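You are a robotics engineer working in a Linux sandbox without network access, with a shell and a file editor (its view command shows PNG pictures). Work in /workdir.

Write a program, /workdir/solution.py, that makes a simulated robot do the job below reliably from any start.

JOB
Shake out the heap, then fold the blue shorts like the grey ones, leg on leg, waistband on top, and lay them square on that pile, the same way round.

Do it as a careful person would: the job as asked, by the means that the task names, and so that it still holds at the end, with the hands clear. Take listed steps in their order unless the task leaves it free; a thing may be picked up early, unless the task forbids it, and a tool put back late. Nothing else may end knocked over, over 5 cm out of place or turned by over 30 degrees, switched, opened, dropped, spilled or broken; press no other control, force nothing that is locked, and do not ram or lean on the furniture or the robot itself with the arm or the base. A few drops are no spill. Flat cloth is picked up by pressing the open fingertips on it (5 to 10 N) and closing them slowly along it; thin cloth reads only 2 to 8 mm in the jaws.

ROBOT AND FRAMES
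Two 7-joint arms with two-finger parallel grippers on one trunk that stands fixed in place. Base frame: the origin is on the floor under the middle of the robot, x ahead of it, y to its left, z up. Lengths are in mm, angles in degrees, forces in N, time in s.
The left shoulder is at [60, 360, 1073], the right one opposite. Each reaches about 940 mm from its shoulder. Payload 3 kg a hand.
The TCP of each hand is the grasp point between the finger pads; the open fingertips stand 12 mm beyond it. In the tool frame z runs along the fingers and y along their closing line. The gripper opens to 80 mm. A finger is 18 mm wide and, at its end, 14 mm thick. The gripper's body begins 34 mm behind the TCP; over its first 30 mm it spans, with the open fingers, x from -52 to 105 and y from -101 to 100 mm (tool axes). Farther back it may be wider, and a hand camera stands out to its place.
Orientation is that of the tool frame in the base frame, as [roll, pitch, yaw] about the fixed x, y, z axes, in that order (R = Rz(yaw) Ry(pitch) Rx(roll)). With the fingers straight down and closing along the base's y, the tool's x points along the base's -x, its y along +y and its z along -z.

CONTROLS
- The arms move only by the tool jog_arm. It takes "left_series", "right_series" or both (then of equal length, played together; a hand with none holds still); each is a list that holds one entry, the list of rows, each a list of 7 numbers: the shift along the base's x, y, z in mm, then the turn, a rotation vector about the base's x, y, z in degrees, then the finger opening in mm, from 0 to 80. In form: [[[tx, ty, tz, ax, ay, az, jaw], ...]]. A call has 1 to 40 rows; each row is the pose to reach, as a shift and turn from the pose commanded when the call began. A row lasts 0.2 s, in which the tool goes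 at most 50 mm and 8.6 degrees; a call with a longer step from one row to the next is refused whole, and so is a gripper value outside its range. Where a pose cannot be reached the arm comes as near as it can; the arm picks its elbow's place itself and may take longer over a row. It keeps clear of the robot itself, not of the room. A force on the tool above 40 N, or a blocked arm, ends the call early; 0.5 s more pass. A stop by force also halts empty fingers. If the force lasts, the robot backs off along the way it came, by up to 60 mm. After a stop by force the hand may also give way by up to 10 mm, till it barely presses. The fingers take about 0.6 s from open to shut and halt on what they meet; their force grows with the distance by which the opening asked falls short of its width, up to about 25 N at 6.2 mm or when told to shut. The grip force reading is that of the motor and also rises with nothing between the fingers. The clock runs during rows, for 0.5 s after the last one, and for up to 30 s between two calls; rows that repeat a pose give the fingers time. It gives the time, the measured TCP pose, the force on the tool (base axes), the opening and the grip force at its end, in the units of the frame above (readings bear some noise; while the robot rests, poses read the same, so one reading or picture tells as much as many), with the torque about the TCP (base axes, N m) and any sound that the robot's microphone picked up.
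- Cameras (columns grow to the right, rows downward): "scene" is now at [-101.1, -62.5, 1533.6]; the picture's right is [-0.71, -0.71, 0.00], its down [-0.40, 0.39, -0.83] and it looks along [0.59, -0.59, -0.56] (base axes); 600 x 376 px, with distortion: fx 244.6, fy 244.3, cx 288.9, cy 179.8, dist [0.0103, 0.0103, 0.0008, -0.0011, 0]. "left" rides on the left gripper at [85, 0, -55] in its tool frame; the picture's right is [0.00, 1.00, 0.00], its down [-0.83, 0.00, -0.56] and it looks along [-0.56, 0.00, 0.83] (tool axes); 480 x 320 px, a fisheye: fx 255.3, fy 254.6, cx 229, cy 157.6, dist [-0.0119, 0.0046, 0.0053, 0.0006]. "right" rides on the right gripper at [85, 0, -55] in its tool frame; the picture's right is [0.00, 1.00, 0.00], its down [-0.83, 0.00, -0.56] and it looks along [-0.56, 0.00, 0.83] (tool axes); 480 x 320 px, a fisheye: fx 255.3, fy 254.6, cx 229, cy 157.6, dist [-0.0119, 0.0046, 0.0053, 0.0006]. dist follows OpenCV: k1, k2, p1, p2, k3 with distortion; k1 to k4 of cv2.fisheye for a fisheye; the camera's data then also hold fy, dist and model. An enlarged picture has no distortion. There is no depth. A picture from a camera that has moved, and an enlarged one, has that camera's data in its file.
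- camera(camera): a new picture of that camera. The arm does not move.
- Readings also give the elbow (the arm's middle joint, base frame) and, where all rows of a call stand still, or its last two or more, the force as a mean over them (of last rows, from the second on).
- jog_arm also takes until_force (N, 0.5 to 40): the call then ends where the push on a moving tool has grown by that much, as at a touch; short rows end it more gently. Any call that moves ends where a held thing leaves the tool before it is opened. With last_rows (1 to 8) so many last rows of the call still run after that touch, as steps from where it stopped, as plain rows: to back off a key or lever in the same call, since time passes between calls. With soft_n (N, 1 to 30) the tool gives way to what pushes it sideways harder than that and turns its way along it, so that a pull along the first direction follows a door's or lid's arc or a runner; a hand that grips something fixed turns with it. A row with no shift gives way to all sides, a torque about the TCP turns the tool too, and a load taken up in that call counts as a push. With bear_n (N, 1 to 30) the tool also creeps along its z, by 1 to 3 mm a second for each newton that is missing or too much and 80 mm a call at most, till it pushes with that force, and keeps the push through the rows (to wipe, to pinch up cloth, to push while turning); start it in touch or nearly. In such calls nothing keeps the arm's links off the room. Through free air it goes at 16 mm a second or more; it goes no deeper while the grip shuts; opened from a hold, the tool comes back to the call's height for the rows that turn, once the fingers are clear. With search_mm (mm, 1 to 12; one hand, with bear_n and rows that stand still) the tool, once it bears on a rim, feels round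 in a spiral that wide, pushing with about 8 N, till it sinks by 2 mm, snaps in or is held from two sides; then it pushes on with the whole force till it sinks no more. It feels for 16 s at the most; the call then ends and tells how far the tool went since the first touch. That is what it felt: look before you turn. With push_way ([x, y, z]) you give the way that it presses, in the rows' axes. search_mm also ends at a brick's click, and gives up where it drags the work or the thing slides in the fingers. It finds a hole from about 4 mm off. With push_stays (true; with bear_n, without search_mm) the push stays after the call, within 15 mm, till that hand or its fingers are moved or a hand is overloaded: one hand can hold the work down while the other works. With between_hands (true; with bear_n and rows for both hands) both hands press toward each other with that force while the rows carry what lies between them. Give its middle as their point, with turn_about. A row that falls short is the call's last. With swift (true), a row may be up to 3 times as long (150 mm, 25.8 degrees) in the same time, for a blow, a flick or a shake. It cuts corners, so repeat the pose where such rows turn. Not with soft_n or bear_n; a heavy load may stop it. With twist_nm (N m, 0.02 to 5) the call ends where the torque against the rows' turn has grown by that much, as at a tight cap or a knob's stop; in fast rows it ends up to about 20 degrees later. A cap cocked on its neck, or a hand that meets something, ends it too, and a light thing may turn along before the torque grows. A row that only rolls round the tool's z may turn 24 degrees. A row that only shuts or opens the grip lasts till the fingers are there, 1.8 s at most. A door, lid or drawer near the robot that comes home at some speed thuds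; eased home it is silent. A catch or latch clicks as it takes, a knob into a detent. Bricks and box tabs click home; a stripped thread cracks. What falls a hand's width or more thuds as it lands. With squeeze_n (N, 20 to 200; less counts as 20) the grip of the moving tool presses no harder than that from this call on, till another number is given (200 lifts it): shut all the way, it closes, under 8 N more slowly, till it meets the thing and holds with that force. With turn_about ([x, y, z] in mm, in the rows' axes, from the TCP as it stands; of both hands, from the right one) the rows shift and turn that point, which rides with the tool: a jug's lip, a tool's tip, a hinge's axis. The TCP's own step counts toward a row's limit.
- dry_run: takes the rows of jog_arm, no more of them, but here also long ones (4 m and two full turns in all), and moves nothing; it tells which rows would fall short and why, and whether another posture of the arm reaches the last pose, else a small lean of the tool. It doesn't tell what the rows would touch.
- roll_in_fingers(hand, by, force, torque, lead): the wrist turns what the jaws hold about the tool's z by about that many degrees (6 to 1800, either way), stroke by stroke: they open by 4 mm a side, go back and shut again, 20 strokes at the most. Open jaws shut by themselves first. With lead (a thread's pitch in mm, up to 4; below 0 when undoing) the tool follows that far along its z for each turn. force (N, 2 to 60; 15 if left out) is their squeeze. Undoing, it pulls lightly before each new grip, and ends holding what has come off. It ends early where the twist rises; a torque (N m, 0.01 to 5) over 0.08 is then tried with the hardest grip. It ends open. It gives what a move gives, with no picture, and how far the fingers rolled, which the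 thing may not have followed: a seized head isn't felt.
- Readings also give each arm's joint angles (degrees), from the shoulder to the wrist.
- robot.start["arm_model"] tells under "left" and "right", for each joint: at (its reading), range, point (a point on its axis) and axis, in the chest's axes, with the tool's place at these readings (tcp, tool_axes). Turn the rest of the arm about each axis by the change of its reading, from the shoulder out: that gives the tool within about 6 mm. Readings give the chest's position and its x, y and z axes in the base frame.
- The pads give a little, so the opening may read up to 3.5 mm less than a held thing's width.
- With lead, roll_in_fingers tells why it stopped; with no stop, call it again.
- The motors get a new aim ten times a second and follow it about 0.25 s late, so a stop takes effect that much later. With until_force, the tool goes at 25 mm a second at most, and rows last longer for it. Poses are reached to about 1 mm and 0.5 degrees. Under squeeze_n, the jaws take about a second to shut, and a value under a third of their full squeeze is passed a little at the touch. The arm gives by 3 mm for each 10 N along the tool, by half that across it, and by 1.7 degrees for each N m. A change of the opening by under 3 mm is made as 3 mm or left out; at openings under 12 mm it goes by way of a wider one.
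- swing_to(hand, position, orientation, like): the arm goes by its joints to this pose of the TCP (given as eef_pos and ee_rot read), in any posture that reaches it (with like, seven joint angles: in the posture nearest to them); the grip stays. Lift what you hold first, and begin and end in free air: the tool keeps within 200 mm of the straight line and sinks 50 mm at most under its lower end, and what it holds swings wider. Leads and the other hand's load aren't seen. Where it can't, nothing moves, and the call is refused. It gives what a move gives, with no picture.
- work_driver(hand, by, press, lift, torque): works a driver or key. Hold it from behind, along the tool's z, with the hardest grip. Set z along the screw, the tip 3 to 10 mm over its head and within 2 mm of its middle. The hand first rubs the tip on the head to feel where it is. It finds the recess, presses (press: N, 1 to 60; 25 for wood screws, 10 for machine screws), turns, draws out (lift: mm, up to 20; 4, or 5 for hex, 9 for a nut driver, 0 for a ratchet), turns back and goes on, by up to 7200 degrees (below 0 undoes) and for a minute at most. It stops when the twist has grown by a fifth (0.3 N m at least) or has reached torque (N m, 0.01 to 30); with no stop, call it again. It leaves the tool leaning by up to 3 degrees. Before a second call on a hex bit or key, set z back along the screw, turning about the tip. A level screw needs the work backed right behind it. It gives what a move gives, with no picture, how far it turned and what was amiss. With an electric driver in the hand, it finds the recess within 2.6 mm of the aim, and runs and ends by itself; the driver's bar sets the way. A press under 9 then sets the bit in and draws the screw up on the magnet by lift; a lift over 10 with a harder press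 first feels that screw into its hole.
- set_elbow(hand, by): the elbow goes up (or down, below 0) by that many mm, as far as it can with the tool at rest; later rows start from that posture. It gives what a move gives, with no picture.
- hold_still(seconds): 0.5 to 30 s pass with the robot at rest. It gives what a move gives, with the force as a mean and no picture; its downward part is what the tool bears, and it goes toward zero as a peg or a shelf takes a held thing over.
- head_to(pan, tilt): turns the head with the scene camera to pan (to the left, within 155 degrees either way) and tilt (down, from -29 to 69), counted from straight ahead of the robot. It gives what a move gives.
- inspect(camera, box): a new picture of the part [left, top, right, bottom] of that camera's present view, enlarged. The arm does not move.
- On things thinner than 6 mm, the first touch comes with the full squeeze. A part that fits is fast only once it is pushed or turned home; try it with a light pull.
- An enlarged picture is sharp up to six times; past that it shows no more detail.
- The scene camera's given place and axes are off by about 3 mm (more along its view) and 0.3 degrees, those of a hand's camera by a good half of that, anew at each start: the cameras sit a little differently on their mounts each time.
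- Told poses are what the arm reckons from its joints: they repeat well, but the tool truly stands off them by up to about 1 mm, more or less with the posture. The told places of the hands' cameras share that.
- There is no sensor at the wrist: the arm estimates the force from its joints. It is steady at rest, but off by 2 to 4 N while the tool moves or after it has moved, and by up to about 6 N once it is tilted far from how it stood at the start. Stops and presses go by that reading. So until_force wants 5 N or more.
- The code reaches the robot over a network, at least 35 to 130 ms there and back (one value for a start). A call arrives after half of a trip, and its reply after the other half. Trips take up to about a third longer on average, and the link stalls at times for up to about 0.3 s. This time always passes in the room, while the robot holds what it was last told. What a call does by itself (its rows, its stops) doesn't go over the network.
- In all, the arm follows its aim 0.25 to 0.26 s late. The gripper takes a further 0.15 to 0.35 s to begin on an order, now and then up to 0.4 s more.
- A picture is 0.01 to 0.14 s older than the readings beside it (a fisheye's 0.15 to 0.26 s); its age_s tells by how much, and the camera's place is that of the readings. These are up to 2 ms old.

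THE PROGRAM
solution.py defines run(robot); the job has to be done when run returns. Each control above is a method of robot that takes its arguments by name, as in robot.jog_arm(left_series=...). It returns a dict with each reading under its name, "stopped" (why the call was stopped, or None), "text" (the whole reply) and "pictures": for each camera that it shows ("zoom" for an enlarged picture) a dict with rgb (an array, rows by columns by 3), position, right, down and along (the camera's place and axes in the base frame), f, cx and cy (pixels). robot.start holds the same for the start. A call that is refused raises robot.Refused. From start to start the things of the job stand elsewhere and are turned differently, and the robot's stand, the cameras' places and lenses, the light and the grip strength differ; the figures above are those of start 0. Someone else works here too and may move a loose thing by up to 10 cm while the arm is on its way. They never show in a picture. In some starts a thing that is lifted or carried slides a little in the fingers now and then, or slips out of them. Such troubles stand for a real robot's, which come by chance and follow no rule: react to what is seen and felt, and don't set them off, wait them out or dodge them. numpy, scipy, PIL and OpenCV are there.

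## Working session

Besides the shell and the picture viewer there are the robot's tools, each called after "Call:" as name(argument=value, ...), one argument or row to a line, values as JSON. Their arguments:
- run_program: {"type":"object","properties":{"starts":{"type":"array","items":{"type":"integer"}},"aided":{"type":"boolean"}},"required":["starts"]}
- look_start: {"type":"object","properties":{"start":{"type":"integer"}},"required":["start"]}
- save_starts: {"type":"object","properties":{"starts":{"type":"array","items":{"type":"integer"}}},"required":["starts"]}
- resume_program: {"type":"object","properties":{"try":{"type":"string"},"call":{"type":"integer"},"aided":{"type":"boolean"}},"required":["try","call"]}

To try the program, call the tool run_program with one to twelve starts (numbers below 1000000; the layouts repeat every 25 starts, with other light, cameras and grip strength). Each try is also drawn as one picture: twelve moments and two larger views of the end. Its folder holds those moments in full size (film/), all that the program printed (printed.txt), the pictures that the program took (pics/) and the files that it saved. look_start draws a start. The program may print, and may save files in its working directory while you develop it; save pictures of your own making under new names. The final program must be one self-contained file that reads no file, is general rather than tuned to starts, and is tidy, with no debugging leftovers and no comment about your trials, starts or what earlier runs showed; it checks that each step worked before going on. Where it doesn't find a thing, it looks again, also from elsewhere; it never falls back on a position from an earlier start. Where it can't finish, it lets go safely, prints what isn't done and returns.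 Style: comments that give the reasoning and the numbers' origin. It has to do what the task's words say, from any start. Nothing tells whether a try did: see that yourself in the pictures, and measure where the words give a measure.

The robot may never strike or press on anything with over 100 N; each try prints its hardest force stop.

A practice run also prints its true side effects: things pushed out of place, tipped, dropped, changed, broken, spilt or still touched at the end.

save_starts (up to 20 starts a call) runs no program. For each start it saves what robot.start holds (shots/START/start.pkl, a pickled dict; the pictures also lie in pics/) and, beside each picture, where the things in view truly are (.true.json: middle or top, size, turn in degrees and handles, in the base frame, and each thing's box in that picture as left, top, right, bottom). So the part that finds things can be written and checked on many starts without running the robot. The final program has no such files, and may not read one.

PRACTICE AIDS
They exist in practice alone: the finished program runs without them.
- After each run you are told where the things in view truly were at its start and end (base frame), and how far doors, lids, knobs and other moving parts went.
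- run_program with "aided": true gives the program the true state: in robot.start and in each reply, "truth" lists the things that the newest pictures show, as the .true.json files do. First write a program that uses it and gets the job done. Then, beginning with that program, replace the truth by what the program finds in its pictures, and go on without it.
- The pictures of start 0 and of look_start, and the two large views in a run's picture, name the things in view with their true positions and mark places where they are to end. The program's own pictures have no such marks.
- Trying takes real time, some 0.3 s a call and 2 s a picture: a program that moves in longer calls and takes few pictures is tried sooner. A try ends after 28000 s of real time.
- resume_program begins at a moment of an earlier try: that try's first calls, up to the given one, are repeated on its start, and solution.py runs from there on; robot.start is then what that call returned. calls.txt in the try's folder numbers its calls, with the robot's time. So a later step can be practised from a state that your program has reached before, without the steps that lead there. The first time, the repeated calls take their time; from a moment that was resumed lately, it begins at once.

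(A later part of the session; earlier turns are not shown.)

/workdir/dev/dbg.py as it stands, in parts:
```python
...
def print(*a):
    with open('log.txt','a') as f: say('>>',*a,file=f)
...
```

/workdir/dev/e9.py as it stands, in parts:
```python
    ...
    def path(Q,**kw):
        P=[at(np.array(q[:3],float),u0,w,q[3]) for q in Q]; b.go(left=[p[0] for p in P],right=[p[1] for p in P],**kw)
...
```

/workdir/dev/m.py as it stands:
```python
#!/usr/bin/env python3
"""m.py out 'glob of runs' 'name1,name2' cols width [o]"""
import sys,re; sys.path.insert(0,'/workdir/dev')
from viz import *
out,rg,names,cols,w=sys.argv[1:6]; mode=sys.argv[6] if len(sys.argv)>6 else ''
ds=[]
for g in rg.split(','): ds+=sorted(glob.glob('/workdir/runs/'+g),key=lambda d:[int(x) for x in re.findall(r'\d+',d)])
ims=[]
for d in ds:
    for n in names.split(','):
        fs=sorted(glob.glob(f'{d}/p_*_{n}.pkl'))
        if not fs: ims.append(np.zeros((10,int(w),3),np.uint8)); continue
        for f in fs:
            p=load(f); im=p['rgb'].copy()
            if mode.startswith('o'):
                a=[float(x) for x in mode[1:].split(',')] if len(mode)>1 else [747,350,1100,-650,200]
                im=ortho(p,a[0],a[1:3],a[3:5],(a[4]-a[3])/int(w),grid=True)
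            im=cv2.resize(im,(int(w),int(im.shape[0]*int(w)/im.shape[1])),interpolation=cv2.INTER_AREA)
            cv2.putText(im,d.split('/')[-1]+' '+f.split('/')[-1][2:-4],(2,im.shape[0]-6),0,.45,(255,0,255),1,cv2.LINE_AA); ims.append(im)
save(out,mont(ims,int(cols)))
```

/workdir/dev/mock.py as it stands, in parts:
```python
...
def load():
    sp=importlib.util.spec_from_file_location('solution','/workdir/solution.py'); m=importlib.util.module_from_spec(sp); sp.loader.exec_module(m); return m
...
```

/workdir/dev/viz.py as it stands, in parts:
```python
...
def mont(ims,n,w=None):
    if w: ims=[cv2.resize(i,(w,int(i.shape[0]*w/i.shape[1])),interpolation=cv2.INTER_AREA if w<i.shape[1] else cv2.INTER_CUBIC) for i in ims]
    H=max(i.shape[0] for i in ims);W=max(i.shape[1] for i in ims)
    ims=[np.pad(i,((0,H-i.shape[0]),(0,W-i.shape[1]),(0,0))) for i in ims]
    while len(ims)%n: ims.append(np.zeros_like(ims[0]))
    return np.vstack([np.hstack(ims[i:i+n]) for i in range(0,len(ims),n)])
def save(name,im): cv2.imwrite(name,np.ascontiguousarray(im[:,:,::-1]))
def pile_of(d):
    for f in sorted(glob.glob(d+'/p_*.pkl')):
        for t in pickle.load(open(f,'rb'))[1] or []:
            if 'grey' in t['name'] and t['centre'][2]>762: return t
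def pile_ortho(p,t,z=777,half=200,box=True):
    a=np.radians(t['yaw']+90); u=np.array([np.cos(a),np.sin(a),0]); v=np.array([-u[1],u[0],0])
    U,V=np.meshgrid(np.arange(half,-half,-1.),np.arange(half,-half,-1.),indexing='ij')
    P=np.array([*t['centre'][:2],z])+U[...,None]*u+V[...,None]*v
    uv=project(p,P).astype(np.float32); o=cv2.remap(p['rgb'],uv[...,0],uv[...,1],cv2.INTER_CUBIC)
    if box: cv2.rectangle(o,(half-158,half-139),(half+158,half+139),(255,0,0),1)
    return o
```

View /workdir/v1.png

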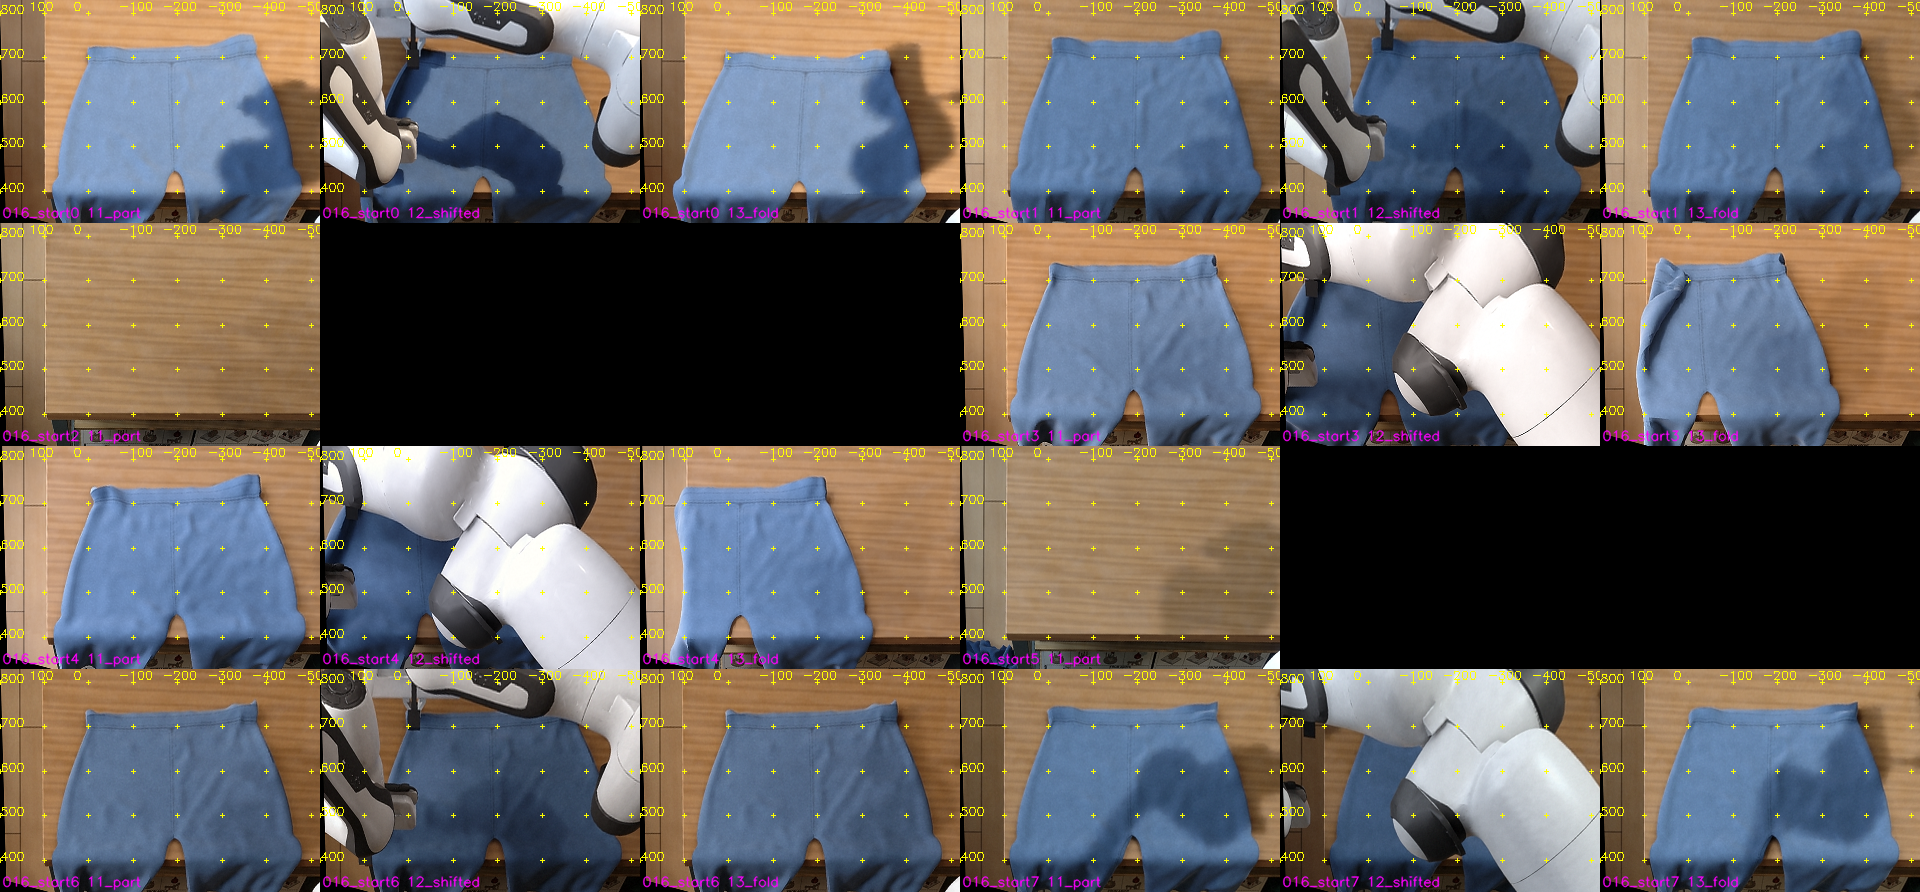

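```bash
cd /workdir; for k in 1 7 3 5; do echo == $k; grep ">> \|pinch\|PIC" runs/020_start$k/log.txt | grep -v "force on the tool changed" | cut -c1-175 | head -32; done; echo == 4; tail -22 runs/020_start4/log.txt | cut -c1-200 | head -12; echo == 10; grep -B4 -A2 "trouble" runs/020_start10/log.txt | cut -c1-200
```

```text
== 1
>> variant 1 {'DRAG_KIND': 1, 'FOLD_HEADING': 40, 'DRAG_HEIGHT': 58}
2   PIC 1 run ([[583, -344, 746], [589, -461, 746], [697, -476, 748], [724, -326, 748]], 'neck', [652.0, -431.0, 746.0], 'open', 0.18, 'top', 863.0)
4   PIC 2 takeheap ([[583, -344, 746], [589, -461, 746], [697, -476, 748], [724, -326, 748]], 'neck', [652.0, -431.0, 746.0], 'open', 0.18, 'top', 863.0)
6   PIC 3 takeheapR ([[583, -344, 746], [589, -461, 746], [697, -476, 748], [724, -326, 748]], 'neck', [652.0, -431.0, 746.0], 'open', 0.18, 'top', 863.0)
>> heap at [ 637.         -361.76081472]
12   PIC 4 hangandtrail ([[538, -42, 864], [628, 28, 1112], [622, 40, 1069], [558, 66, 881]], 'neck', [608.0, 83.0, 1017.0], 'open', 0.1, 'top', 1301.0)
>> hanging from one hand: 471 mm long
17   PIC 5 taketip ([[551, -310, 747], [630, -526, 747], [615, -517, 746], [528, -236, 757]], 'neck', [639.0, -391.0, 751.0], 'open', 0.21, 'top', 839.0)
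20 48.8 take_tip pinch r:[531, -272, 761] F[0, 0, 5] w6.5 
23   PIC 6 hangandtrail ([[590, 39, 1417], [525, -38, 847], [642, 114, 1178], [567, 86, 1464]], 'neck', [615.0, 68.0, 1337.0], 'open', 0.11, 'top', 1468.0)
>> hanging from one hand: 660 mm long
25   PIC 7 taketip ([[586, -543, 960], [486, -138, 760], [664, -427, 767], [573, -492, 988]], 'neck', [641.0, -525.0, 887.0], 'open', 0.29, 'top', 1004.0)
28 73.3 take_tip pinch l:[488, -172, 760] F[-1, -2, 6] w5.0 
33   PIC 8 holdbyhems ([[496, -497, 1196], [485, 96, 1214], [483, -332, 989], [495, -446, 1223]], 'neck', [507.0, -456.0, 1108.0], 'open', 0.19, 'top', 1260.0)
>> two corners held: 553 mm apart, hanging 222 mm deep, 291 mm wide at the bottom, lowest -119 mm off the middle
40   PIC 9 hangandtrail ([[594, 49, 1452], [511, 14, 860], [675, 95, 1212], [567, 84, 1503]], 'neck', [626.0, 62.0, 1368.0], 'open', 0.09, 'top', 1507.0)
>> hanging from one hand: 687 mm long
45   PIC 10 taketip ([[600, -464, 768], [460, -97, 756], [680, -505, 747], [596, -399, 754]], 'neck', [592.0, -506.0, 761.0], 'open', 0.3, 'top', 823.0)
48 118.5 take_tip pinch r:[469, -130, 758] F[-3, -1, 11] w2.9 
51   PIC 11 hangandtrail ([[541, 119, 780], [557, 67, 1463], [653, 27, 1011], [588, 17, 791]], 'neck', [530.0, -61.0, 928.0], 'open', 0.11, 'top', 1469.0)
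>> hanging from one hand: 684 mm long
53   PIC 12 taketip ([[572, 40, 760], [562, -509, 999], [610, -279, 746], [593, -9, 752]], 'neck', [491.0, -170.0, 754.0], 'open', 0.31, 'top', 1010.0)
56 142.8 take_tip pinch l:[594, 8, 760] F[-2, -1, 7] w3.2 
>> STOP slow
== 7
>> variant 7 {'DRAG_KIND': 1, 'FOLD_HEADING': 25, 'DRAG_HEIGHT': 72}
2   PIC 1 run ([[583, -344, 746], [589, -461, 746], [697, -476, 748], [724, -326, 748]], 'neck', [652.0, -431.0, 746.0], 'open', 0.18, 'top', 863.0)
4   PIC 2 takeheap ([[583, -344, 746], [589, -461, 746], [697, -476, 748], [724, -326, 748]], 'neck', [652.0, -431.0, 746.0], 'open', 0.18, 'top', 863.0)
6   PIC 3 takeheapR ([[583, -344, 746], [589, -461, 746], [697, -476, 748], [724, -326, 748]], 'neck', [652.0, -431.0, 746.0], 'open', 0.18, 'top', 863.0)
>> heap at [ 633.         -360.16643729]
12   PIC 4 hangandtrail ([[482, 30, 832], [620, 26, 1100], [616, 40, 1059], [610, 49, 870]], 'neck', [624.0, 60.0, 1009.0], 'open', 0.1, 'top', 1297.0)
>> hanging from one hand: 535 mm long
17   PIC 5 taketip ([[480, -184, 760], [605, -551, 757], [605, -553, 746], [632, -285, 751]], 'neck', [614.0, -456.0, 747.0], 'open', 0.23, 'top', 839.0)
20 49.1 take_tip pinch r:[510, -214, 760] F[-1, 0, 6] w3.0 
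23   PIC 6 hangandtrail ([[581, 93, 1446], [506, -8, 790], [598, 20, 810], [640, 45, 1014]], 'neck', [581.0, 131.0, 913.0], 'open', 0.1, 'top', 1458.0)
>> hanging from one hand: 705 mm long
25   PIC 7 taketip ([[582, -486, 973], [504, -18, 746], [586, -10, 750], [556, -241, 748]], 'neck', [694.0, -128.0, 758.0], 'open', 0.4, 'top', 987.0)
28 74.3 take_tip pinch l:[573, -33, 763] F[0, -2, 6] w6.3 
33   PIC 8 holdbyhems ([[494, -473, 1220], [482, 119, 1153], [488, 126, 1206], [572, -144, 1007]], 'neck', [529.0, 3.0, 1125.0], 'open', 0.25, 'top', 1237.0)
>> two corners held: 629 mm apart, hanging 195 mm deep, 417 mm wide at the bottom, lowest 157 mm off the middle
40   PIC 9 hangandtrail ([[573, 94, 1478], [514, 46, 785], [592, 44, 821], [627, 13, 1043]], 'neck', [613.0, 146.0, 949.0], 'open', 0.09, 'top', 1493.0)
>> hanging from one hand: 705 mm long
45   PIC 10 taketip ([[561, -417, 788], [503, 21, 746], [582, 11, 751], [602, -294, 746]], 'neck', [669.0, -126.0, 747.0], 'open', 0.39, 'top', 821.0)
48 118.9 take_tip pinch r:[519, 4, 760] F[0, -1, 6] w4.1 
51   PIC 11 hangandtrail ([[582, 100, 761], [574, 67, 1439], [682, 6, 1013], [482, 24, 806]], 'neck', [572.0, -42.0, 925.0], 'open', 0.12, 'top', 1461.0)
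>> hanging from one hand: 705 mm long
53   PIC 12 taketip ([[551, 32, 746], [571, -517, 971], [587, -349, 752], [476, -38, 749]], 'neck', [528.0, -213.0, 747.0], 'open', 0.37, 'top', 997.0)
56 142.6 take_tip pinch l:[578, 19, 759] F[0, -2, 6] w3.7 
>> STOP slow
== 3
>> variant 3 {'DRAG_KIND': 1, 'FOLD_HEADING': 25, 'DRAG_HEIGHT': 58}
2   PIC 1 run ([[583, -344, 746], [589, -461, 746], [697, -476, 748], [724, -326, 748]], 'neck', [652.0, -431.0, 746.0], 'open', 0.18, 'top', 863.0)
4   PIC 2 takeheap ([[583, -344, 746], [589, -461, 746], [697, -476, 748], [724, -326, 748]], 'neck', [652.0, -431.0, 746.0], 'open', 0.18, 'top', 863.0)
6   PIC 3 takeheapR ([[583, -344, 746], [589, -461, 746], [697, -476, 748], [724, -326, 748]], 'neck', [652.0, -431.0, 746.0], 'open', 0.18, 'top', 863.0)
>> heap at [ 635.         -362.86411283]
12   PIC 4 hangandtrail ([[480, 23, 830], [621, 27, 1100], [620, 38, 1059], [608, 51, 866]], 'neck', [622.0, 61.0, 1005.0], 'open', 0.1, 'top', 1296.0)
>> hanging from one hand: 535 mm long
17   PIC 5 taketip ([[488, -185, 761], [607, -543, 747], [585, -559, 747], [631, -286, 750]], 'neck', [602.0, -457.0, 747.0], 'open', 0.23, 'top', 840.0)
20 50.9 take_tip pinch r:[508, -216, 760] F[-1, -2, 6] w2.9 
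23   PIC 6 hangandtrail ([[573, 96, 1429], [501, 61, 758], [566, 1, 781], [656, 170, 999]], 'neck', [628.0, 63.0, 879.0], 'open', 0.12, 'top', 1452.0)
>> hanging from one hand: 705 mm long
25   PIC 7 taketip ([[585, -490, 956], [475, 7, 746], [562, -2, 746], [629, -299, 752]], 'neck', [622.0, -105.0, 749.0], 'open', 0.34, 'top', 985.0)
28 74.1 take_tip pinch l:[500, -16, 766] F[0, 0, 6] w6.1 
>> trouble: the right hand has lost the cloth
>> STOP restart
== 5
>> variant 5 {'DRAG_KIND': 1, 'FOLD_HEADING': 40, 'DRAG_HEIGHT': 72}
2   PIC 1 run ([[583, -344, 746], [589, -461, 746], [697, -476, 748], [724, -326, 748]], 'neck', [652.0, -431.0, 746.0], 'open', 0.18, 'top', 863.0)
4   PIC 2 takeheap ([[583, -344, 746], [589, -461, 746], [697, -476, 748], [724, -326, 748]], 'neck', [652.0, -431.0, 746.0], 'open', 0.18, 'top', 863.0)
6   PIC 3 takeheapR ([[583, -344, 746], [589, -461, 746], [697, -476, 748], [724, -326, 748]], 'neck', [652.0, -431.0, 746.0], 'open', 0.18, 'top', 863.0)
>> heap at [ 631.         -361.40740741]
12   PIC 4 hangandtrail ([[491, 15, 830], [621, 30, 1103], [618, 40, 1052], [606, 50, 863]], 'neck', [623.0, 63.0, 1002.0], 'open', 0.1, 'top', 1297.0)
>> hanging from one hand: 535 mm long
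17   PIC 5 taketip ([[487, -181, 759], [614, -535, 755], [598, -505, 746], [623, -271, 750]], 'neck', [615.0, -444.0, 747.0], 'open', 0.22, 'top', 835.0)
20 49.5 take_tip pinch r:[518, -212, 760] F[0, 2, 6] w7.7 
23   PIC 6 hangandtrail ([[560, 90, 1449], [554, -35, 782], [595, 52, 802], [626, 32, 1014]], 'neck', [603.0, 157.0, 908.0], 'open', 0.1, 'top', 1464.0)
>> hanging from one hand: 684 mm long
25   PIC 7 taketip ([[558, -492, 978], [557, -73, 746], [578, -3, 747], [651, -174, 774]], 'neck', [512.0, -76.0, 767.0], 'open', 0.27, 'top', 990.0)
28 73.9 take_tip pinch l:[605, -32, 763] F[1, -1, 5] w4.2 
33   PIC 8 holdbyhems ([[463, -480, 1225], [462, -100, 791], [474, 126, 1188], [532, -86, 1173]], 'neck', [442.0, 36.0, 1166.0], 'open', 0.2, 'top', 1237.0)
>> two corners held: 608 mm apart, hanging 453 mm deep, 231 mm wide at the bottom, lowest 101 mm off the middle
37   PIC 9 taketip ([[805, -487, 806], [458, -115, 749], [864, 107, 755], [884, -112, 759]], 'neck', [776.0, 8.0, 753.0], 'open', 0.57, 'top', 818.0)
40 100.8 take_tip pinch l:[497, -114, 760] F[0, 0, 5] w0.0 
43   PIC 10 taketip ([[805, -487, 806], [458, -94, 747], [864, 107, 755], [884, -112, 759]], 'neck', [776.0, 8.0, 753.0], 'open', 0.57, 'top', 818.0)
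46 114.4 take_tip pinch l:[510, -98, 760] F[0, -2, 6] w4.2 
51   PIC 11 holdbyhems ([[527, -435, 1258], [483, 101, 1245], [529, 9, 828], [477, -355, 819]], 'neck', [511.0, -165.0, 815.0], 'open', 0.14, 'top', 1269.0)
>> two corners held: 626 mm apart, hanging 492 mm deep, 399 mm wide at the bottom, lowest -169 mm off the middle
56   PIC 12 takefarcorners ([[571, -405, 811], [577, 158, 724], [748, 44, 752], [747, -322, 761]], 'neck', [758.0, -132.0, 748.0], 'open', 0.64, 'top', 816.0)
>> far corners [769.  38.] [ 771. -326.]: 364 mm apart, edge bulges 9 mm
59 145.1 take_far_corners pinch l:[751, 17, 765] F[-3, -2, 10] w2.0 
61 149.1 take_far_corners pinch r:[752, -308, 760] F[-2, 1, 9] w9.2 
>> waistband held: 348 mm between the hands
72   PIC 13 foldlegonleg ([[609, -423, 750], [622, 101, 741], [648, 71, 752], [659, -297, 756]], 'neck', [654.0, -106.0, 748.0], 'open', 0.54, 'top', 773.0)
>> waistband lies 536 mm wide at [657.  98.] [ 615. -436.]
75 186.5 fold_leg_on_leg pinch r:[580, 110, 762] F[-1, 0, 6] w0.0 
79   PIC 14 foldlegonleg ([[609, -411, 751], [650, 103, 698], [645, 93, 754], [664, -274, 755]], 'neck', [657.0, -84.0, 748.0], 'open', 0.52, 'top', 773.0)
>> waistband lies 515 mm wide at [671.  88.] [ 617. -424.]
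82 207.9 fold_leg_on_leg pinch r:[594, 94, 762] F[-2, 0, 6] w3.7 
== 4
  File "solution.py", line 161, in go
    raise Trouble(f'the {hand} arm fell short of {poses[hand][-1].round()}')
<run_path>.Trouble: the right arm fell short of [ 570. -530.  985.   90.    0.    0.]

During handling of the above exception, another exception occurred:

Traceback (most recent call last):
  File "solution.py", line 722, in run
    try: _run(spy)
         ~~~~^^^^^
  File "solution.py", line 674, in run
    put_down(arms)
== 10
90 226.0 drag_onto_pile pinch r:[434, 7, 757] F[0, 0, 2] w79.8 11 (right hand): the force on the tool changed by as much as
91 228.6 drag_onto_pile pinch r:[424, 4, 757] F[-27, -12, 11] w56.7 
>> grip [-138.  183.] lead 125 way [[424.0, 4.0, 119.0], [460.0, -339.0, 204.0], [588.0, -473.0, 237.0], [641.0, -621.0, 245.0], [690.0, -796.0, 248.0], [733.0, -968.0, 249.0], [753.0, -1107.0, 246.0]
92 229.7 drag_onto_pile go r:[421, 3, 764] F[-1, 1, -1] w29.0 4 (right hand): the force on the tool passed its limit at 41
>> trouble: stopped in row 4 (right hand): the force on the tool passed its limit at 41 N (the reading
93 232.1 put_down park l:[480, 282, 1000] F[0, 3, 0] w80.1 
94 240.4 put_down go r:[619, -129, 1293] F[0, 0, -2] w2.4 Jr[-106, -27, 105, 68, 27, 102, -83] 
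```

```bash
cd /workdir; python3 dev/m.py v1.png '020_start[175]' hangandtrail,taketip,holdbyhems 8 240
```

```text
(no output)
```

View /workdir/v1.png

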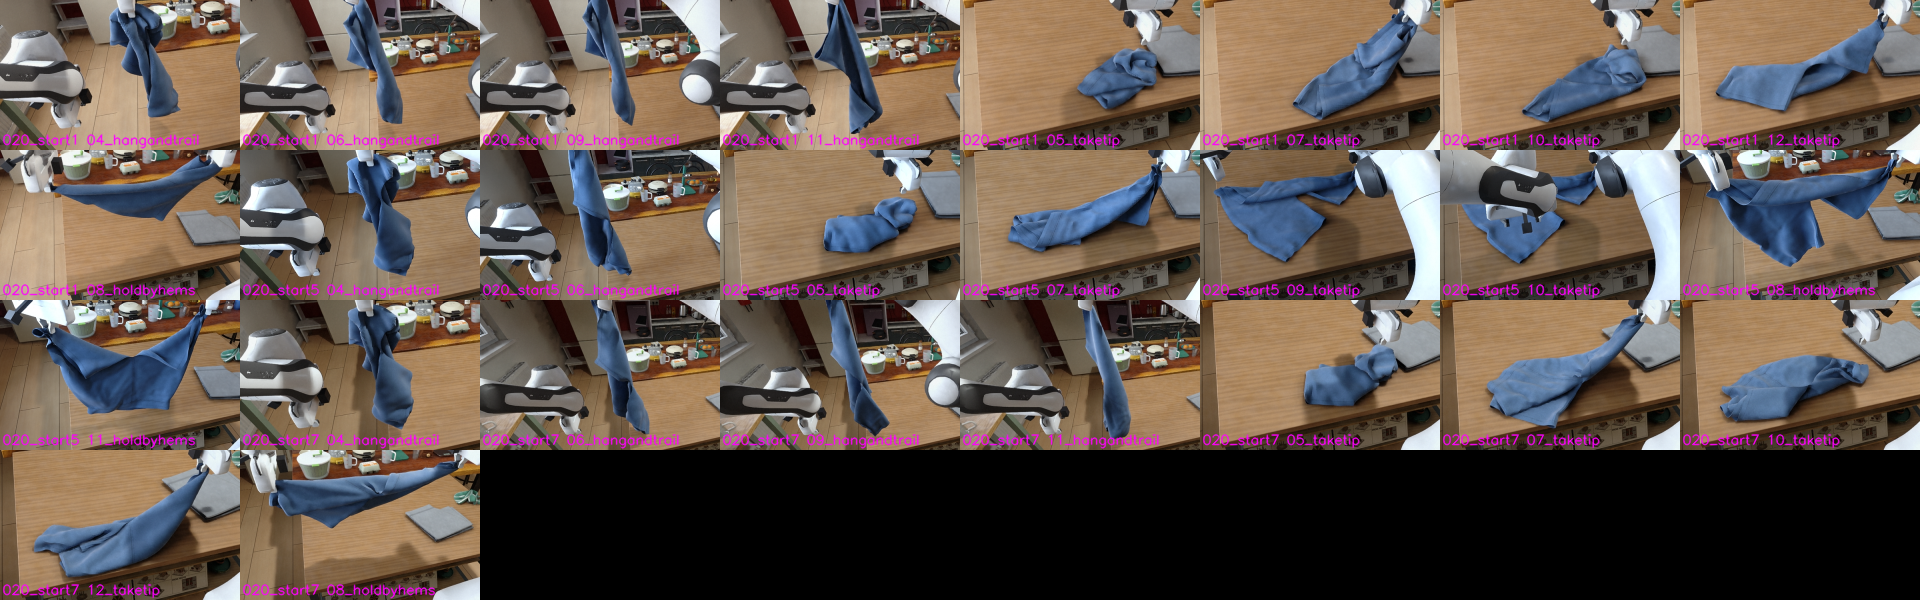

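```bash
cd /workdir; grep -v "^ \|^$\|Traceback\|During" runs/020_start4/log.txt | tail -12 | cut -c1-220; grep -A12 "PIC 7 " runs/020_start3/log.txt | cut -c1-200; python3 - <<'EOF'
import pickle,glob
for k in (4,0,2,6):
    for f in sorted(glob.glob(f'/workdir/runs/020_start{k}/p_0[46]_*.pkl')):
        s=pickle.load(open(f,'rb'))[2]; print(k,f[-22:],s['right_eef_pos'],s['right_joint angles'],s['right_elbow'],s['left_eef_pos'])
s=pickle.load(open('/workdir/shots/0/start.pkl','rb')); print([j['range'] for j in s['arm_model']['right']['joints']] if 'joints' in s['arm_model']['right'] else s['arm_model']['right'])
EOF
cat dev/kin.py
```

```text
19 43.0 take_tip pinch r:[525, -241, 763] F[0, -2, 4] w69.9 7 (right hand): the force on the tool changed by as much as 
20 46.8 take_tip pinch r:[525, -241, 762] F[1, -1, 6] w7.7 
21 51.4 hang_and_trail go r:[569, 50, 1449] F[0, -1, -1] w7.0 
22 54.1 hang_and_trail shake r:[570, 50, 1468] F[2, -1, -1] w7.0 
23   PIC 6 hangandtrail ([[567, 81, 1424], [487, 60, 851], [611, -30, 884], [561, 136, 1096]], 'neck', [669.0, 51.0, 1009.0], 'open', 0.11, 'top', 1486.0)
>> hanging from one hand: 705 mm long
24 55.1 hang_and_trail go r:[572, 51, 1456] F[1, -1, -1] w7.0 
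>> trouble: the right arm fell short of [ 570. -530.  985.   90.    0.    0.]
25 55.9 put_down park l:[480, 280, 1000] F[0, 0, 1] w80.1 
26 57.1 put_down go r:[572, 53, 1483] F[1, 0, -1] w7.0 Jr[34, 39, 46, 7, -42, 102, -49] 
<run_path>.Trouble: the right arm fell short of [ 570. -530.  985.   90.    0.    0.]
<run_path>.Trouble: the right arm fell short of [ 640. -200.  855.   90.    0.    0.]
25   PIC 7 taketip ([[585, -490, 956], [475, 7, 746], [562, -2, 746], [629, -299, 752]], 'neck', [622.0, -105.0, 749.0], 'open', 0.34, 'top', 985.0)
26 68.3 take_tip take l:[499, -15, 781] F[-1, 0, 2] w69.9 
27 70.1 take_tip pinch l:[499, -16, 766] F[-3, 1, 4] w69.9 6 (left hand): the force on the tool changed by as much as w
28 74.1 take_tip pinch l:[500, -16, 766] F[0, 0, 6] w6.1 
29 77.2 hold_by_hems hold_up l:[480, 26, 1217] F[-1, 1, -1] w4.9 r:[480, -445, 1220] F[0, 0, -1] w2.6 
30 81.2 hold_by_hems tighten l:[480, 115, 1216] F[-1, 1, -1] w4.9 r:[480, -534, 1220] F[0, 0, -2] w0.3 18 (right hand): the held thing left the tool; the commanded
>> trouble: the right hand has lost the cloth
31 83.3 put_down park r:[480, -600, 1000] F[0, 1, 0] w80.0 
32 88.7 put_down go l:[640, -200, 856] F[-2, 2, 3] w4.9 
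33 90.6 put_down release l:[640, -200, 856] F[-1, 1, 2] w79.8 
34 92.2 put_down release l:[640, -200, 955] F[-1, 1, 1] w79.8 
35 95.5 put_down park l:[480, 280, 1000] F[-1, 2, 1] w79.8 
>> STOP restart
4 /p_04_hangandtrail.pkl [570.1, 50.1, 1279.6] [24.8, 22.7, 20.6, 58.4, -8.1, 97.8, -47.6] [222.8, -252.1, 1335.0] [479.9, 279.7, 999.9]
4 /p_06_hangandtrail.pkl [570.2, 50.5, 1467.6] [35.9, 38.5, 28.0, 6.9, -25.3, 104.5, -50.0] [243.1, -180.1, 1275.0] [479.8, 279.8, 1000.0]
0 /p_04_hangandtrail.pkl [569.7, 49.7, 1279.1] [24.4, 22.7, 21.2, 58.5, -8.2, 97.8, -47.1] [223.2, -253.0, 1335.0] [479.9, 279.5, 999.7]
0 /p_06_hangandtrail.pkl [569.9, 49.4, 1448.6] [25.6, 11.0, 16.3, 59.1, -3.9, 78.8, -49.7] [174.1, -279.0, 1367.9] [479.8, 279.6, 999.7]
2 /p_04_hangandtrail.pkl [570.0, 49.7, 1279.3] [24.8, 23.0, 20.9, 57.9, -8.5, 98.3, -47.0] [223.8, -252.1, 1333.8] [479.7, 280.2, 999.7]
2 /p_06_hangandtrail.pkl [569.7, 50.0, 1446.7] [23.1, 11.0, 19.4, 59.5, -4.8, 78.8, -49.2] [175.1, -280.9, 1368.0] [479.6, 280.3, 999.6]
6 /p_04_hangandtrail.pkl [570.6, 50.2, 1279.5] [48.6, 22.8, -14.7, 57.4, 5.9, 98.4, -54.1] [204.9, -227.0, 1332.9] [480.1, 279.8, 999.8]
6 /p_06_hangandtrail.pkl [568.6, 49.3, 1486.1] [47.1, 26.8, -20.5, 26.9, 13.1, 96.0, -53.7] [225.0, -225.0, 1319.8] [479.9, 279.8, 999.9]
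{'at': [-18.53, -37.96, 2.14, 159.12, 1.52, 58.82, -17.63], 'range': [[-164.0, 164.0], [-99.0, 99.0], [-164.0, 164.0], [6.0, 174.0], [-164.0, 164.0], [-33.0, 179.0], [-209.0, 119.0]], 'point': [[60.0, -360.0, 0.0], [60.0, -360.0, 0.0], [-124.3, -298.2, 249.2], [-61.7, -316.0, 299.9], [292.8, -426.4, 171.6], [292.8, -426.4, 171.6], [376.6, -453.1, 64.6]], 'axis': [[0.0, 0.0, 1.0], [0.3178, 0.9481, 0.0], [-0.5832, 0.1955, 0.7885], [0.2897, 0.9568, -0.0229], [0.8153, -0.2593, -0.5177], [0.3029, 0.953, -0.0003], [-0.0001, -0.0002, -1.0]], 'slides': [False, False, False, False, False, False, False], 'tcp': [376.6, -453.1, -35.4], 'tool_axes': [[-1.0, 0.0001, 0.0001], [0.0001, 1.0, -0.0002], [-0.0001, -0.0002, -1.0]]}
import numpy as np, pickle
from scipy.spatial.transform import Rotation as Rot
from scipy.optimize import least_squares
S=pickle.load(open('/workdir/shots/0/start.pkl','rb')); M=S['arm_model']; C=np.array([0,0,1073.])
def fk(h,q,pts=False):
    m=M[h]; R=np.eye(3); t=np.zeros(3); P=[]
    for a,p,d in zip(m['axis'],m['point'],np.array(q)-m['at']):
        a=np.array(a)/np.linalg.norm(a); p=np.array(p)
        P.append(R@p+t+C)
        r=Rot.from_rotvec(a*np.radians(d)).as_matrix()
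        t=R@(p-r@p)+t; R=R@r
    out=(R@np.array(m['tcp'])+t+C, R@np.array(m['tool_axes']).T)
    return (*out,P) if pts else out
def ik(h,p,R,q0=None):
    q0=np.array(M[h]['at'] if q0 is None else q0,float); lo,hi=np.array(M[h]['range']).T
    def f(q):
        a,B=fk(h,q); return np.r_[a-p,Rot.from_matrix(B@R.T).as_rotvec(degrees=True)*5,(q-q0)*0.002,q[2]*0.02]
    r=least_squares(f,np.clip(q0,lo+1,hi-1),bounds=(lo,hi),max_nfev=100)
    return r.x,np.linalg.norm(r.fun[:6])
SH={'left':np.array([60,360,1073.]),'right':np.array([60,-360,1073.])}
def wrist_dist(h,p,z):
    """least distance shoulder-wrist for tool axis z"""
    z=np.array(z,float); c=np.array(p)-207*z-SH[h]; a=c@z; r=np.linalg.norm(c-a*z)
    return np.hypot(a,r-88)
if __name__=='__main__':
    print(fk('right',[-23.5, 57.8, -4.2, 30.4, -11.0, 119.2, -29.8],True))
    for z in (757,790,1000,1250,1450,1550):
        for tilt in (0,15,30,45,60,90):
            t=np.radians(tilt); r=0
            for rr in range(300,1000,2):
                if wrist_dist('right',SH['right']*[1,1,0]+[rr,0,z],[np.sin(t),0,-np.cos(t)])<712: r=rr
            print(f'z{z} tilt{tilt}:{r}',end='  ')
        print()
```

View /workdir/runs/020_start4/film.png

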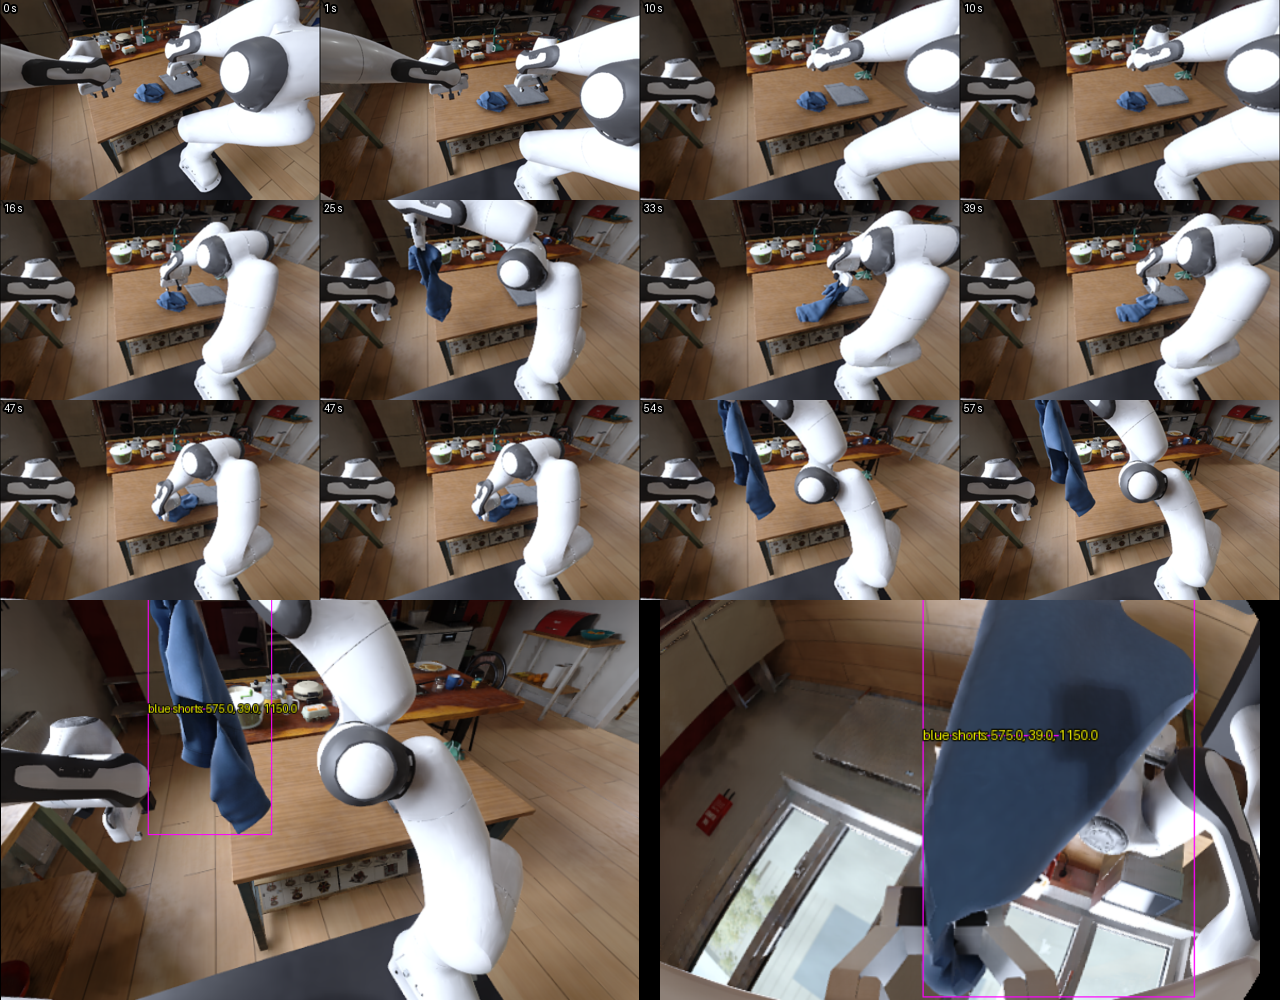

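```bash
cd /workdir; python3 - <<'EOF'
import pickle,glob,sys
sys.path.insert(0,'dev')
from viz import *
for k in (0,2,6,8):
    fs=sorted(glob.glob(f'/workdir/runs/020_start{k}/p_*_dragontopileR.pkl'))
    for f in (fs[0],fs[-1]):
        for t in pickle.load(open(f,'rb'))[1]: print(k,{a:b for a,b in t.items() if a!='box'})
    print([l for l in open(f'runs/020_start{k}/log.txt') if 'pile at' in l])
ims=[]
for k in (0,2,6,8):
    d=f'/workdir/runs/020_start{k}'; fs=sorted(glob.glob(d+'/p_*_dragontopileR.pkl')); t=pile_of(d)
    ims+=[pile_ortho(load(fs[-3]),t)]
for k in (0,2,6,8):
    d=f'/workdir/runs/020_start{k}'; fs=sorted(glob.glob(d+'/p_*_dragontopileR.pkl')); t=pile_of(d)
    ims+=[pile_ortho(load(fs[-1]),t,785)]
save('v1.png',mont(ims,4))
EOF
```

```text
0 {'name': 'blue shorts', 'centre': [653.0, -99.0, 758.0], 'corners': [[817.0, -89.0, 759.0], [674.0, 100.0, 764.0], [479.0, -108.0, 747.0], [652.0, -303.0, 774.0]], 'top_z': 783.0, 'own_corners': [[817.0, -89.0, 759.0], [782.0, -175.0, 751.0], [800.0, -96.0, 782.0], [703.0, 29.0, 746.0]], 'lies_open': 0.32, 'neck': [688.0, 49.0, 763.0]}
0 {'name': 'folded grey shorts', 'centre': [623.0, -720.0, 769.0], 'size': [317.0, 278.0, 16.0], 'yaw': -83.0, 'tilt': 0, 'foot_top_z': [761.0, 777.0]}
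0 {'name': 'folded grey shorts', 'centre': [619.0, -727.0, 753.0], 'size': [317.0, 278.0, 16.0], 'yaw': -86.0, 'tilt': 0, 'foot_top_z': [745.0, 761.0]}
0 {'name': 'blue shorts', 'centre': [630.0, -688.0, 787.0], 'corners': [[778.0, -770.0, 768.0], [765.0, -538.0, 776.0], [484.0, -591.0, 788.0], [499.0, -857.0, 800.0]], 'top_z': 814.0, 'own_corners': [[772.0, -767.0, 756.0], [701.0, -820.0, 789.0], [746.0, -782.0, 796.0], [762.0, -619.0, 746.0]], 'lies_open': 0.32, 'neck': [752.0, -595.0, 779.0]}
0 {'name': 'folded grey shorts', 'centre': [623.0, -720.0, 769.0], 'size': [317.0, 278.0, 16.0], 'yaw': -83.0, 'tilt': 0, 'foot_top_z': [761.0, 777.0]}
0 {'name': 'folded grey shorts', 'centre': [619.0, -727.0, 753.0], 'size': [317.0, 278.0, 16.0], 'yaw': -86.0, 'tilt': 0, 'foot_top_z': [745.0, 761.0]}
['>> pile at [ 622.3 -710.     6.1], contrast 0.61\n']
2 {'name': 'blue shorts', 'centre': [637.0, -111.0, 756.0], 'corners': [[783.0, -231.0, 758.0], [725.0, 62.0, 758.0], [483.0, -30.0, 767.0], [598.0, -292.0, 755.0]], 'top_z': 786.0, 'own_corners': [[784.0, -226.0, 747.0], [759.0, -216.0, 749.0], [776.0, -88.0, 786.0], [786.0, -97.0, 754.0]], 'lies_open': 0.31, 'neck': [721.0, 62.0, 750.0]}
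2 {'name': 'folded grey shorts', 'centre': [629.0, -800.0, 769.0], 'size': [317.0, 278.0, 16.0], 'yaw': -81.0, 'tilt': 0, 'foot_top_z': [761.0, 777.0]}
2 {'name': 'folded grey shorts', 'centre': [624.0, -807.0, 753.0], 'size': [317.0, 278.0, 16.0], 'yaw': -84.0, 'tilt': 0, 'foot_top_z': [745.0, 761.0]}
2 {'name': 'blue shorts', 'centre': [605.0, -782.0, 788.0], 'corners': [[723.0, -930.0, 788.0], [731.0, -641.0, 783.0], [473.0, -667.0, 801.0], [520.0, -945.0, 794.0]], 'top_z': 814.0, 'own_corners': [[725.0, -926.0, 777.0], [709.0, -901.0, 779.0], [744.0, -805.0, 813.0], [750.0, -815.0, 785.0]], 'lies_open': 0.3, 'neck': [731.0, -641.0, 783.0]}
2 {'name': 'folded grey shorts', 'centre': [628.0, -801.0, 769.0], 'size': [317.0, 278.0, 16.0], 'yaw': -81.0, 'tilt': 0, 'foot_top_z': [761.0, 777.0]}
2 {'name': 'folded grey shorts', 'centre': [624.0, -807.0, 753.0], 'size': [317.0, 278.0, 16.0], 'yaw': -84.0, 'tilt': 0, 'foot_top_z': [745.0, 761.0]}
['>> pile at [ 626.3 -786.8    7.8], contrast 0.66\n']
6 {'name': 'blue shorts', 'centre': [626.0, -65.0, 757.0], 'corners': [[783.0, -196.0, 749.0], [728.0, 57.0, 760.0], [400.0, 50.0, 746.0], [601.0, -285.0, 760.0]], 'top_z': 789.0, 'own_corners': [[778.0, -183.0, 747.0], [597.0, -32.0, 761.0], [776.0, -101.0, 789.0], [787.0, -96.0, 757.0]], 'lies_open': 0.36, 'neck': [728.0, 57.0, 760.0]}
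6 {'name': 'folded grey shorts', 'centre': [608.0, -795.0, 769.0], 'size': [317.0, 278.0, 16.0], 'yaw': -75.0, 'tilt': 0, 'foot_top_z': [761.0, 777.0]}
6 {'name': 'folded grey shorts', 'centre': [604.0, -802.0, 753.0], 'size': [317.0, 278.0, 16.0], 'yaw': -78.0, 'tilt': 0, 'foot_top_z': [745.0, 761.0]}
6 {'name': 'blue shorts', 'centre': [584.0, -725.0, 784.0], 'corners': [[721.0, -877.0, 781.0], [707.0, -634.0, 789.0], [409.0, -530.0, 750.0], [519.0, -943.0, 789.0]], 'top_z': 816.0, 'own_corners': [[717.0, -863.0, 779.0], [564.0, -673.0, 782.0], [720.0, -800.0, 816.0], [730.0, -802.0, 786.0]], 'lies_open': 0.36, 'neck': [707.0, -634.0, 789.0]}
6 {'name': 'folded grey shorts', 'centre': [608.0, -795.0, 769.0], 'size': [317.0, 278.0, 16.0], 'yaw': -75.0, 'tilt': 0, 'foot_top_z': [761.0, 777.0]}
6 {'name': 'folded grey shorts', 'centre': [604.0, -802.0, 753.0], 'size': [317.0, 278.0, 16.0], 'yaw': -78.0, 'tilt': 0, 'foot_top_z': [745.0, 761.0]}
['>> pile at [ 602.6 -779.6   13.9], contrast 0.65\n']
8 {'name': 'blue shorts', 'centre': [634.0, -87.0, 758.0], 'corners': [[804.0, -172.0, 751.0], [672.0, 65.0, 756.0], [398.0, -12.0, 758.0], [649.0, -303.0, 761.0]], 'top_z': 805.0, 'own_corners': [[804.0, -172.0, 751.0], [609.0, -56.0, 746.0], [790.0, -92.0, 783.0], [799.0, -78.0, 752.0]], 'lies_open': 0.37, 'neck': [698.0, 49.0, 758.0]}
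8 {'name': 'folded grey shorts', 'centre': [612.0, -717.0, 769.0], 'size': [317.0, 278.0, 16.0], 'yaw': -77.0, 'tilt': 0, 'foot_top_z': [761.0, 777.0]}
8 {'name': 'folded grey shorts', 'centre': [608.0, -725.0, 753.0], 'size': [317.0, 278.0, 16.0], 'yaw': -80.0, 'tilt': 0, 'foot_top_z': [745.0, 761.0]}
8 {'name': 'blue shorts', 'centre': [597.0, -632.0, 781.0], 'corners': [[701.0, -823.0, 786.0], [670.0, -348.0, 750.0], [428.0, -423.0, 759.0], [514.0, -864.0, 791.0]], 'top_z': 819.0, 'own_corners': [[701.0, -823.0, 786.0], [671.0, -352.0, 763.0], [723.0, -717.0, 819.0], [737.0, -726.0, 786.0]], 'lies_open': 0.48, 'neck': [708.0, -554.0, 783.0]}
8 {'name': 'folded grey shorts', 'centre': [612.0, -718.0, 769.0], 'size': [317.0, 278.0, 16.0], 'yaw': -77.0, 'tilt': 0, 'foot_top_z': [761.0, 777.0]}
8 {'name': 'folded grey shorts', 'centre': [608.0, -725.0, 753.0], 'size': [317.0, 278.0, 16.0], 'yaw': -80.0, 'tilt': 0, 'foot_top_z': [745.0, 761.0]}
['>> pile at [ 609.4 -707.1   12. ], contrast 0.61\n']
```

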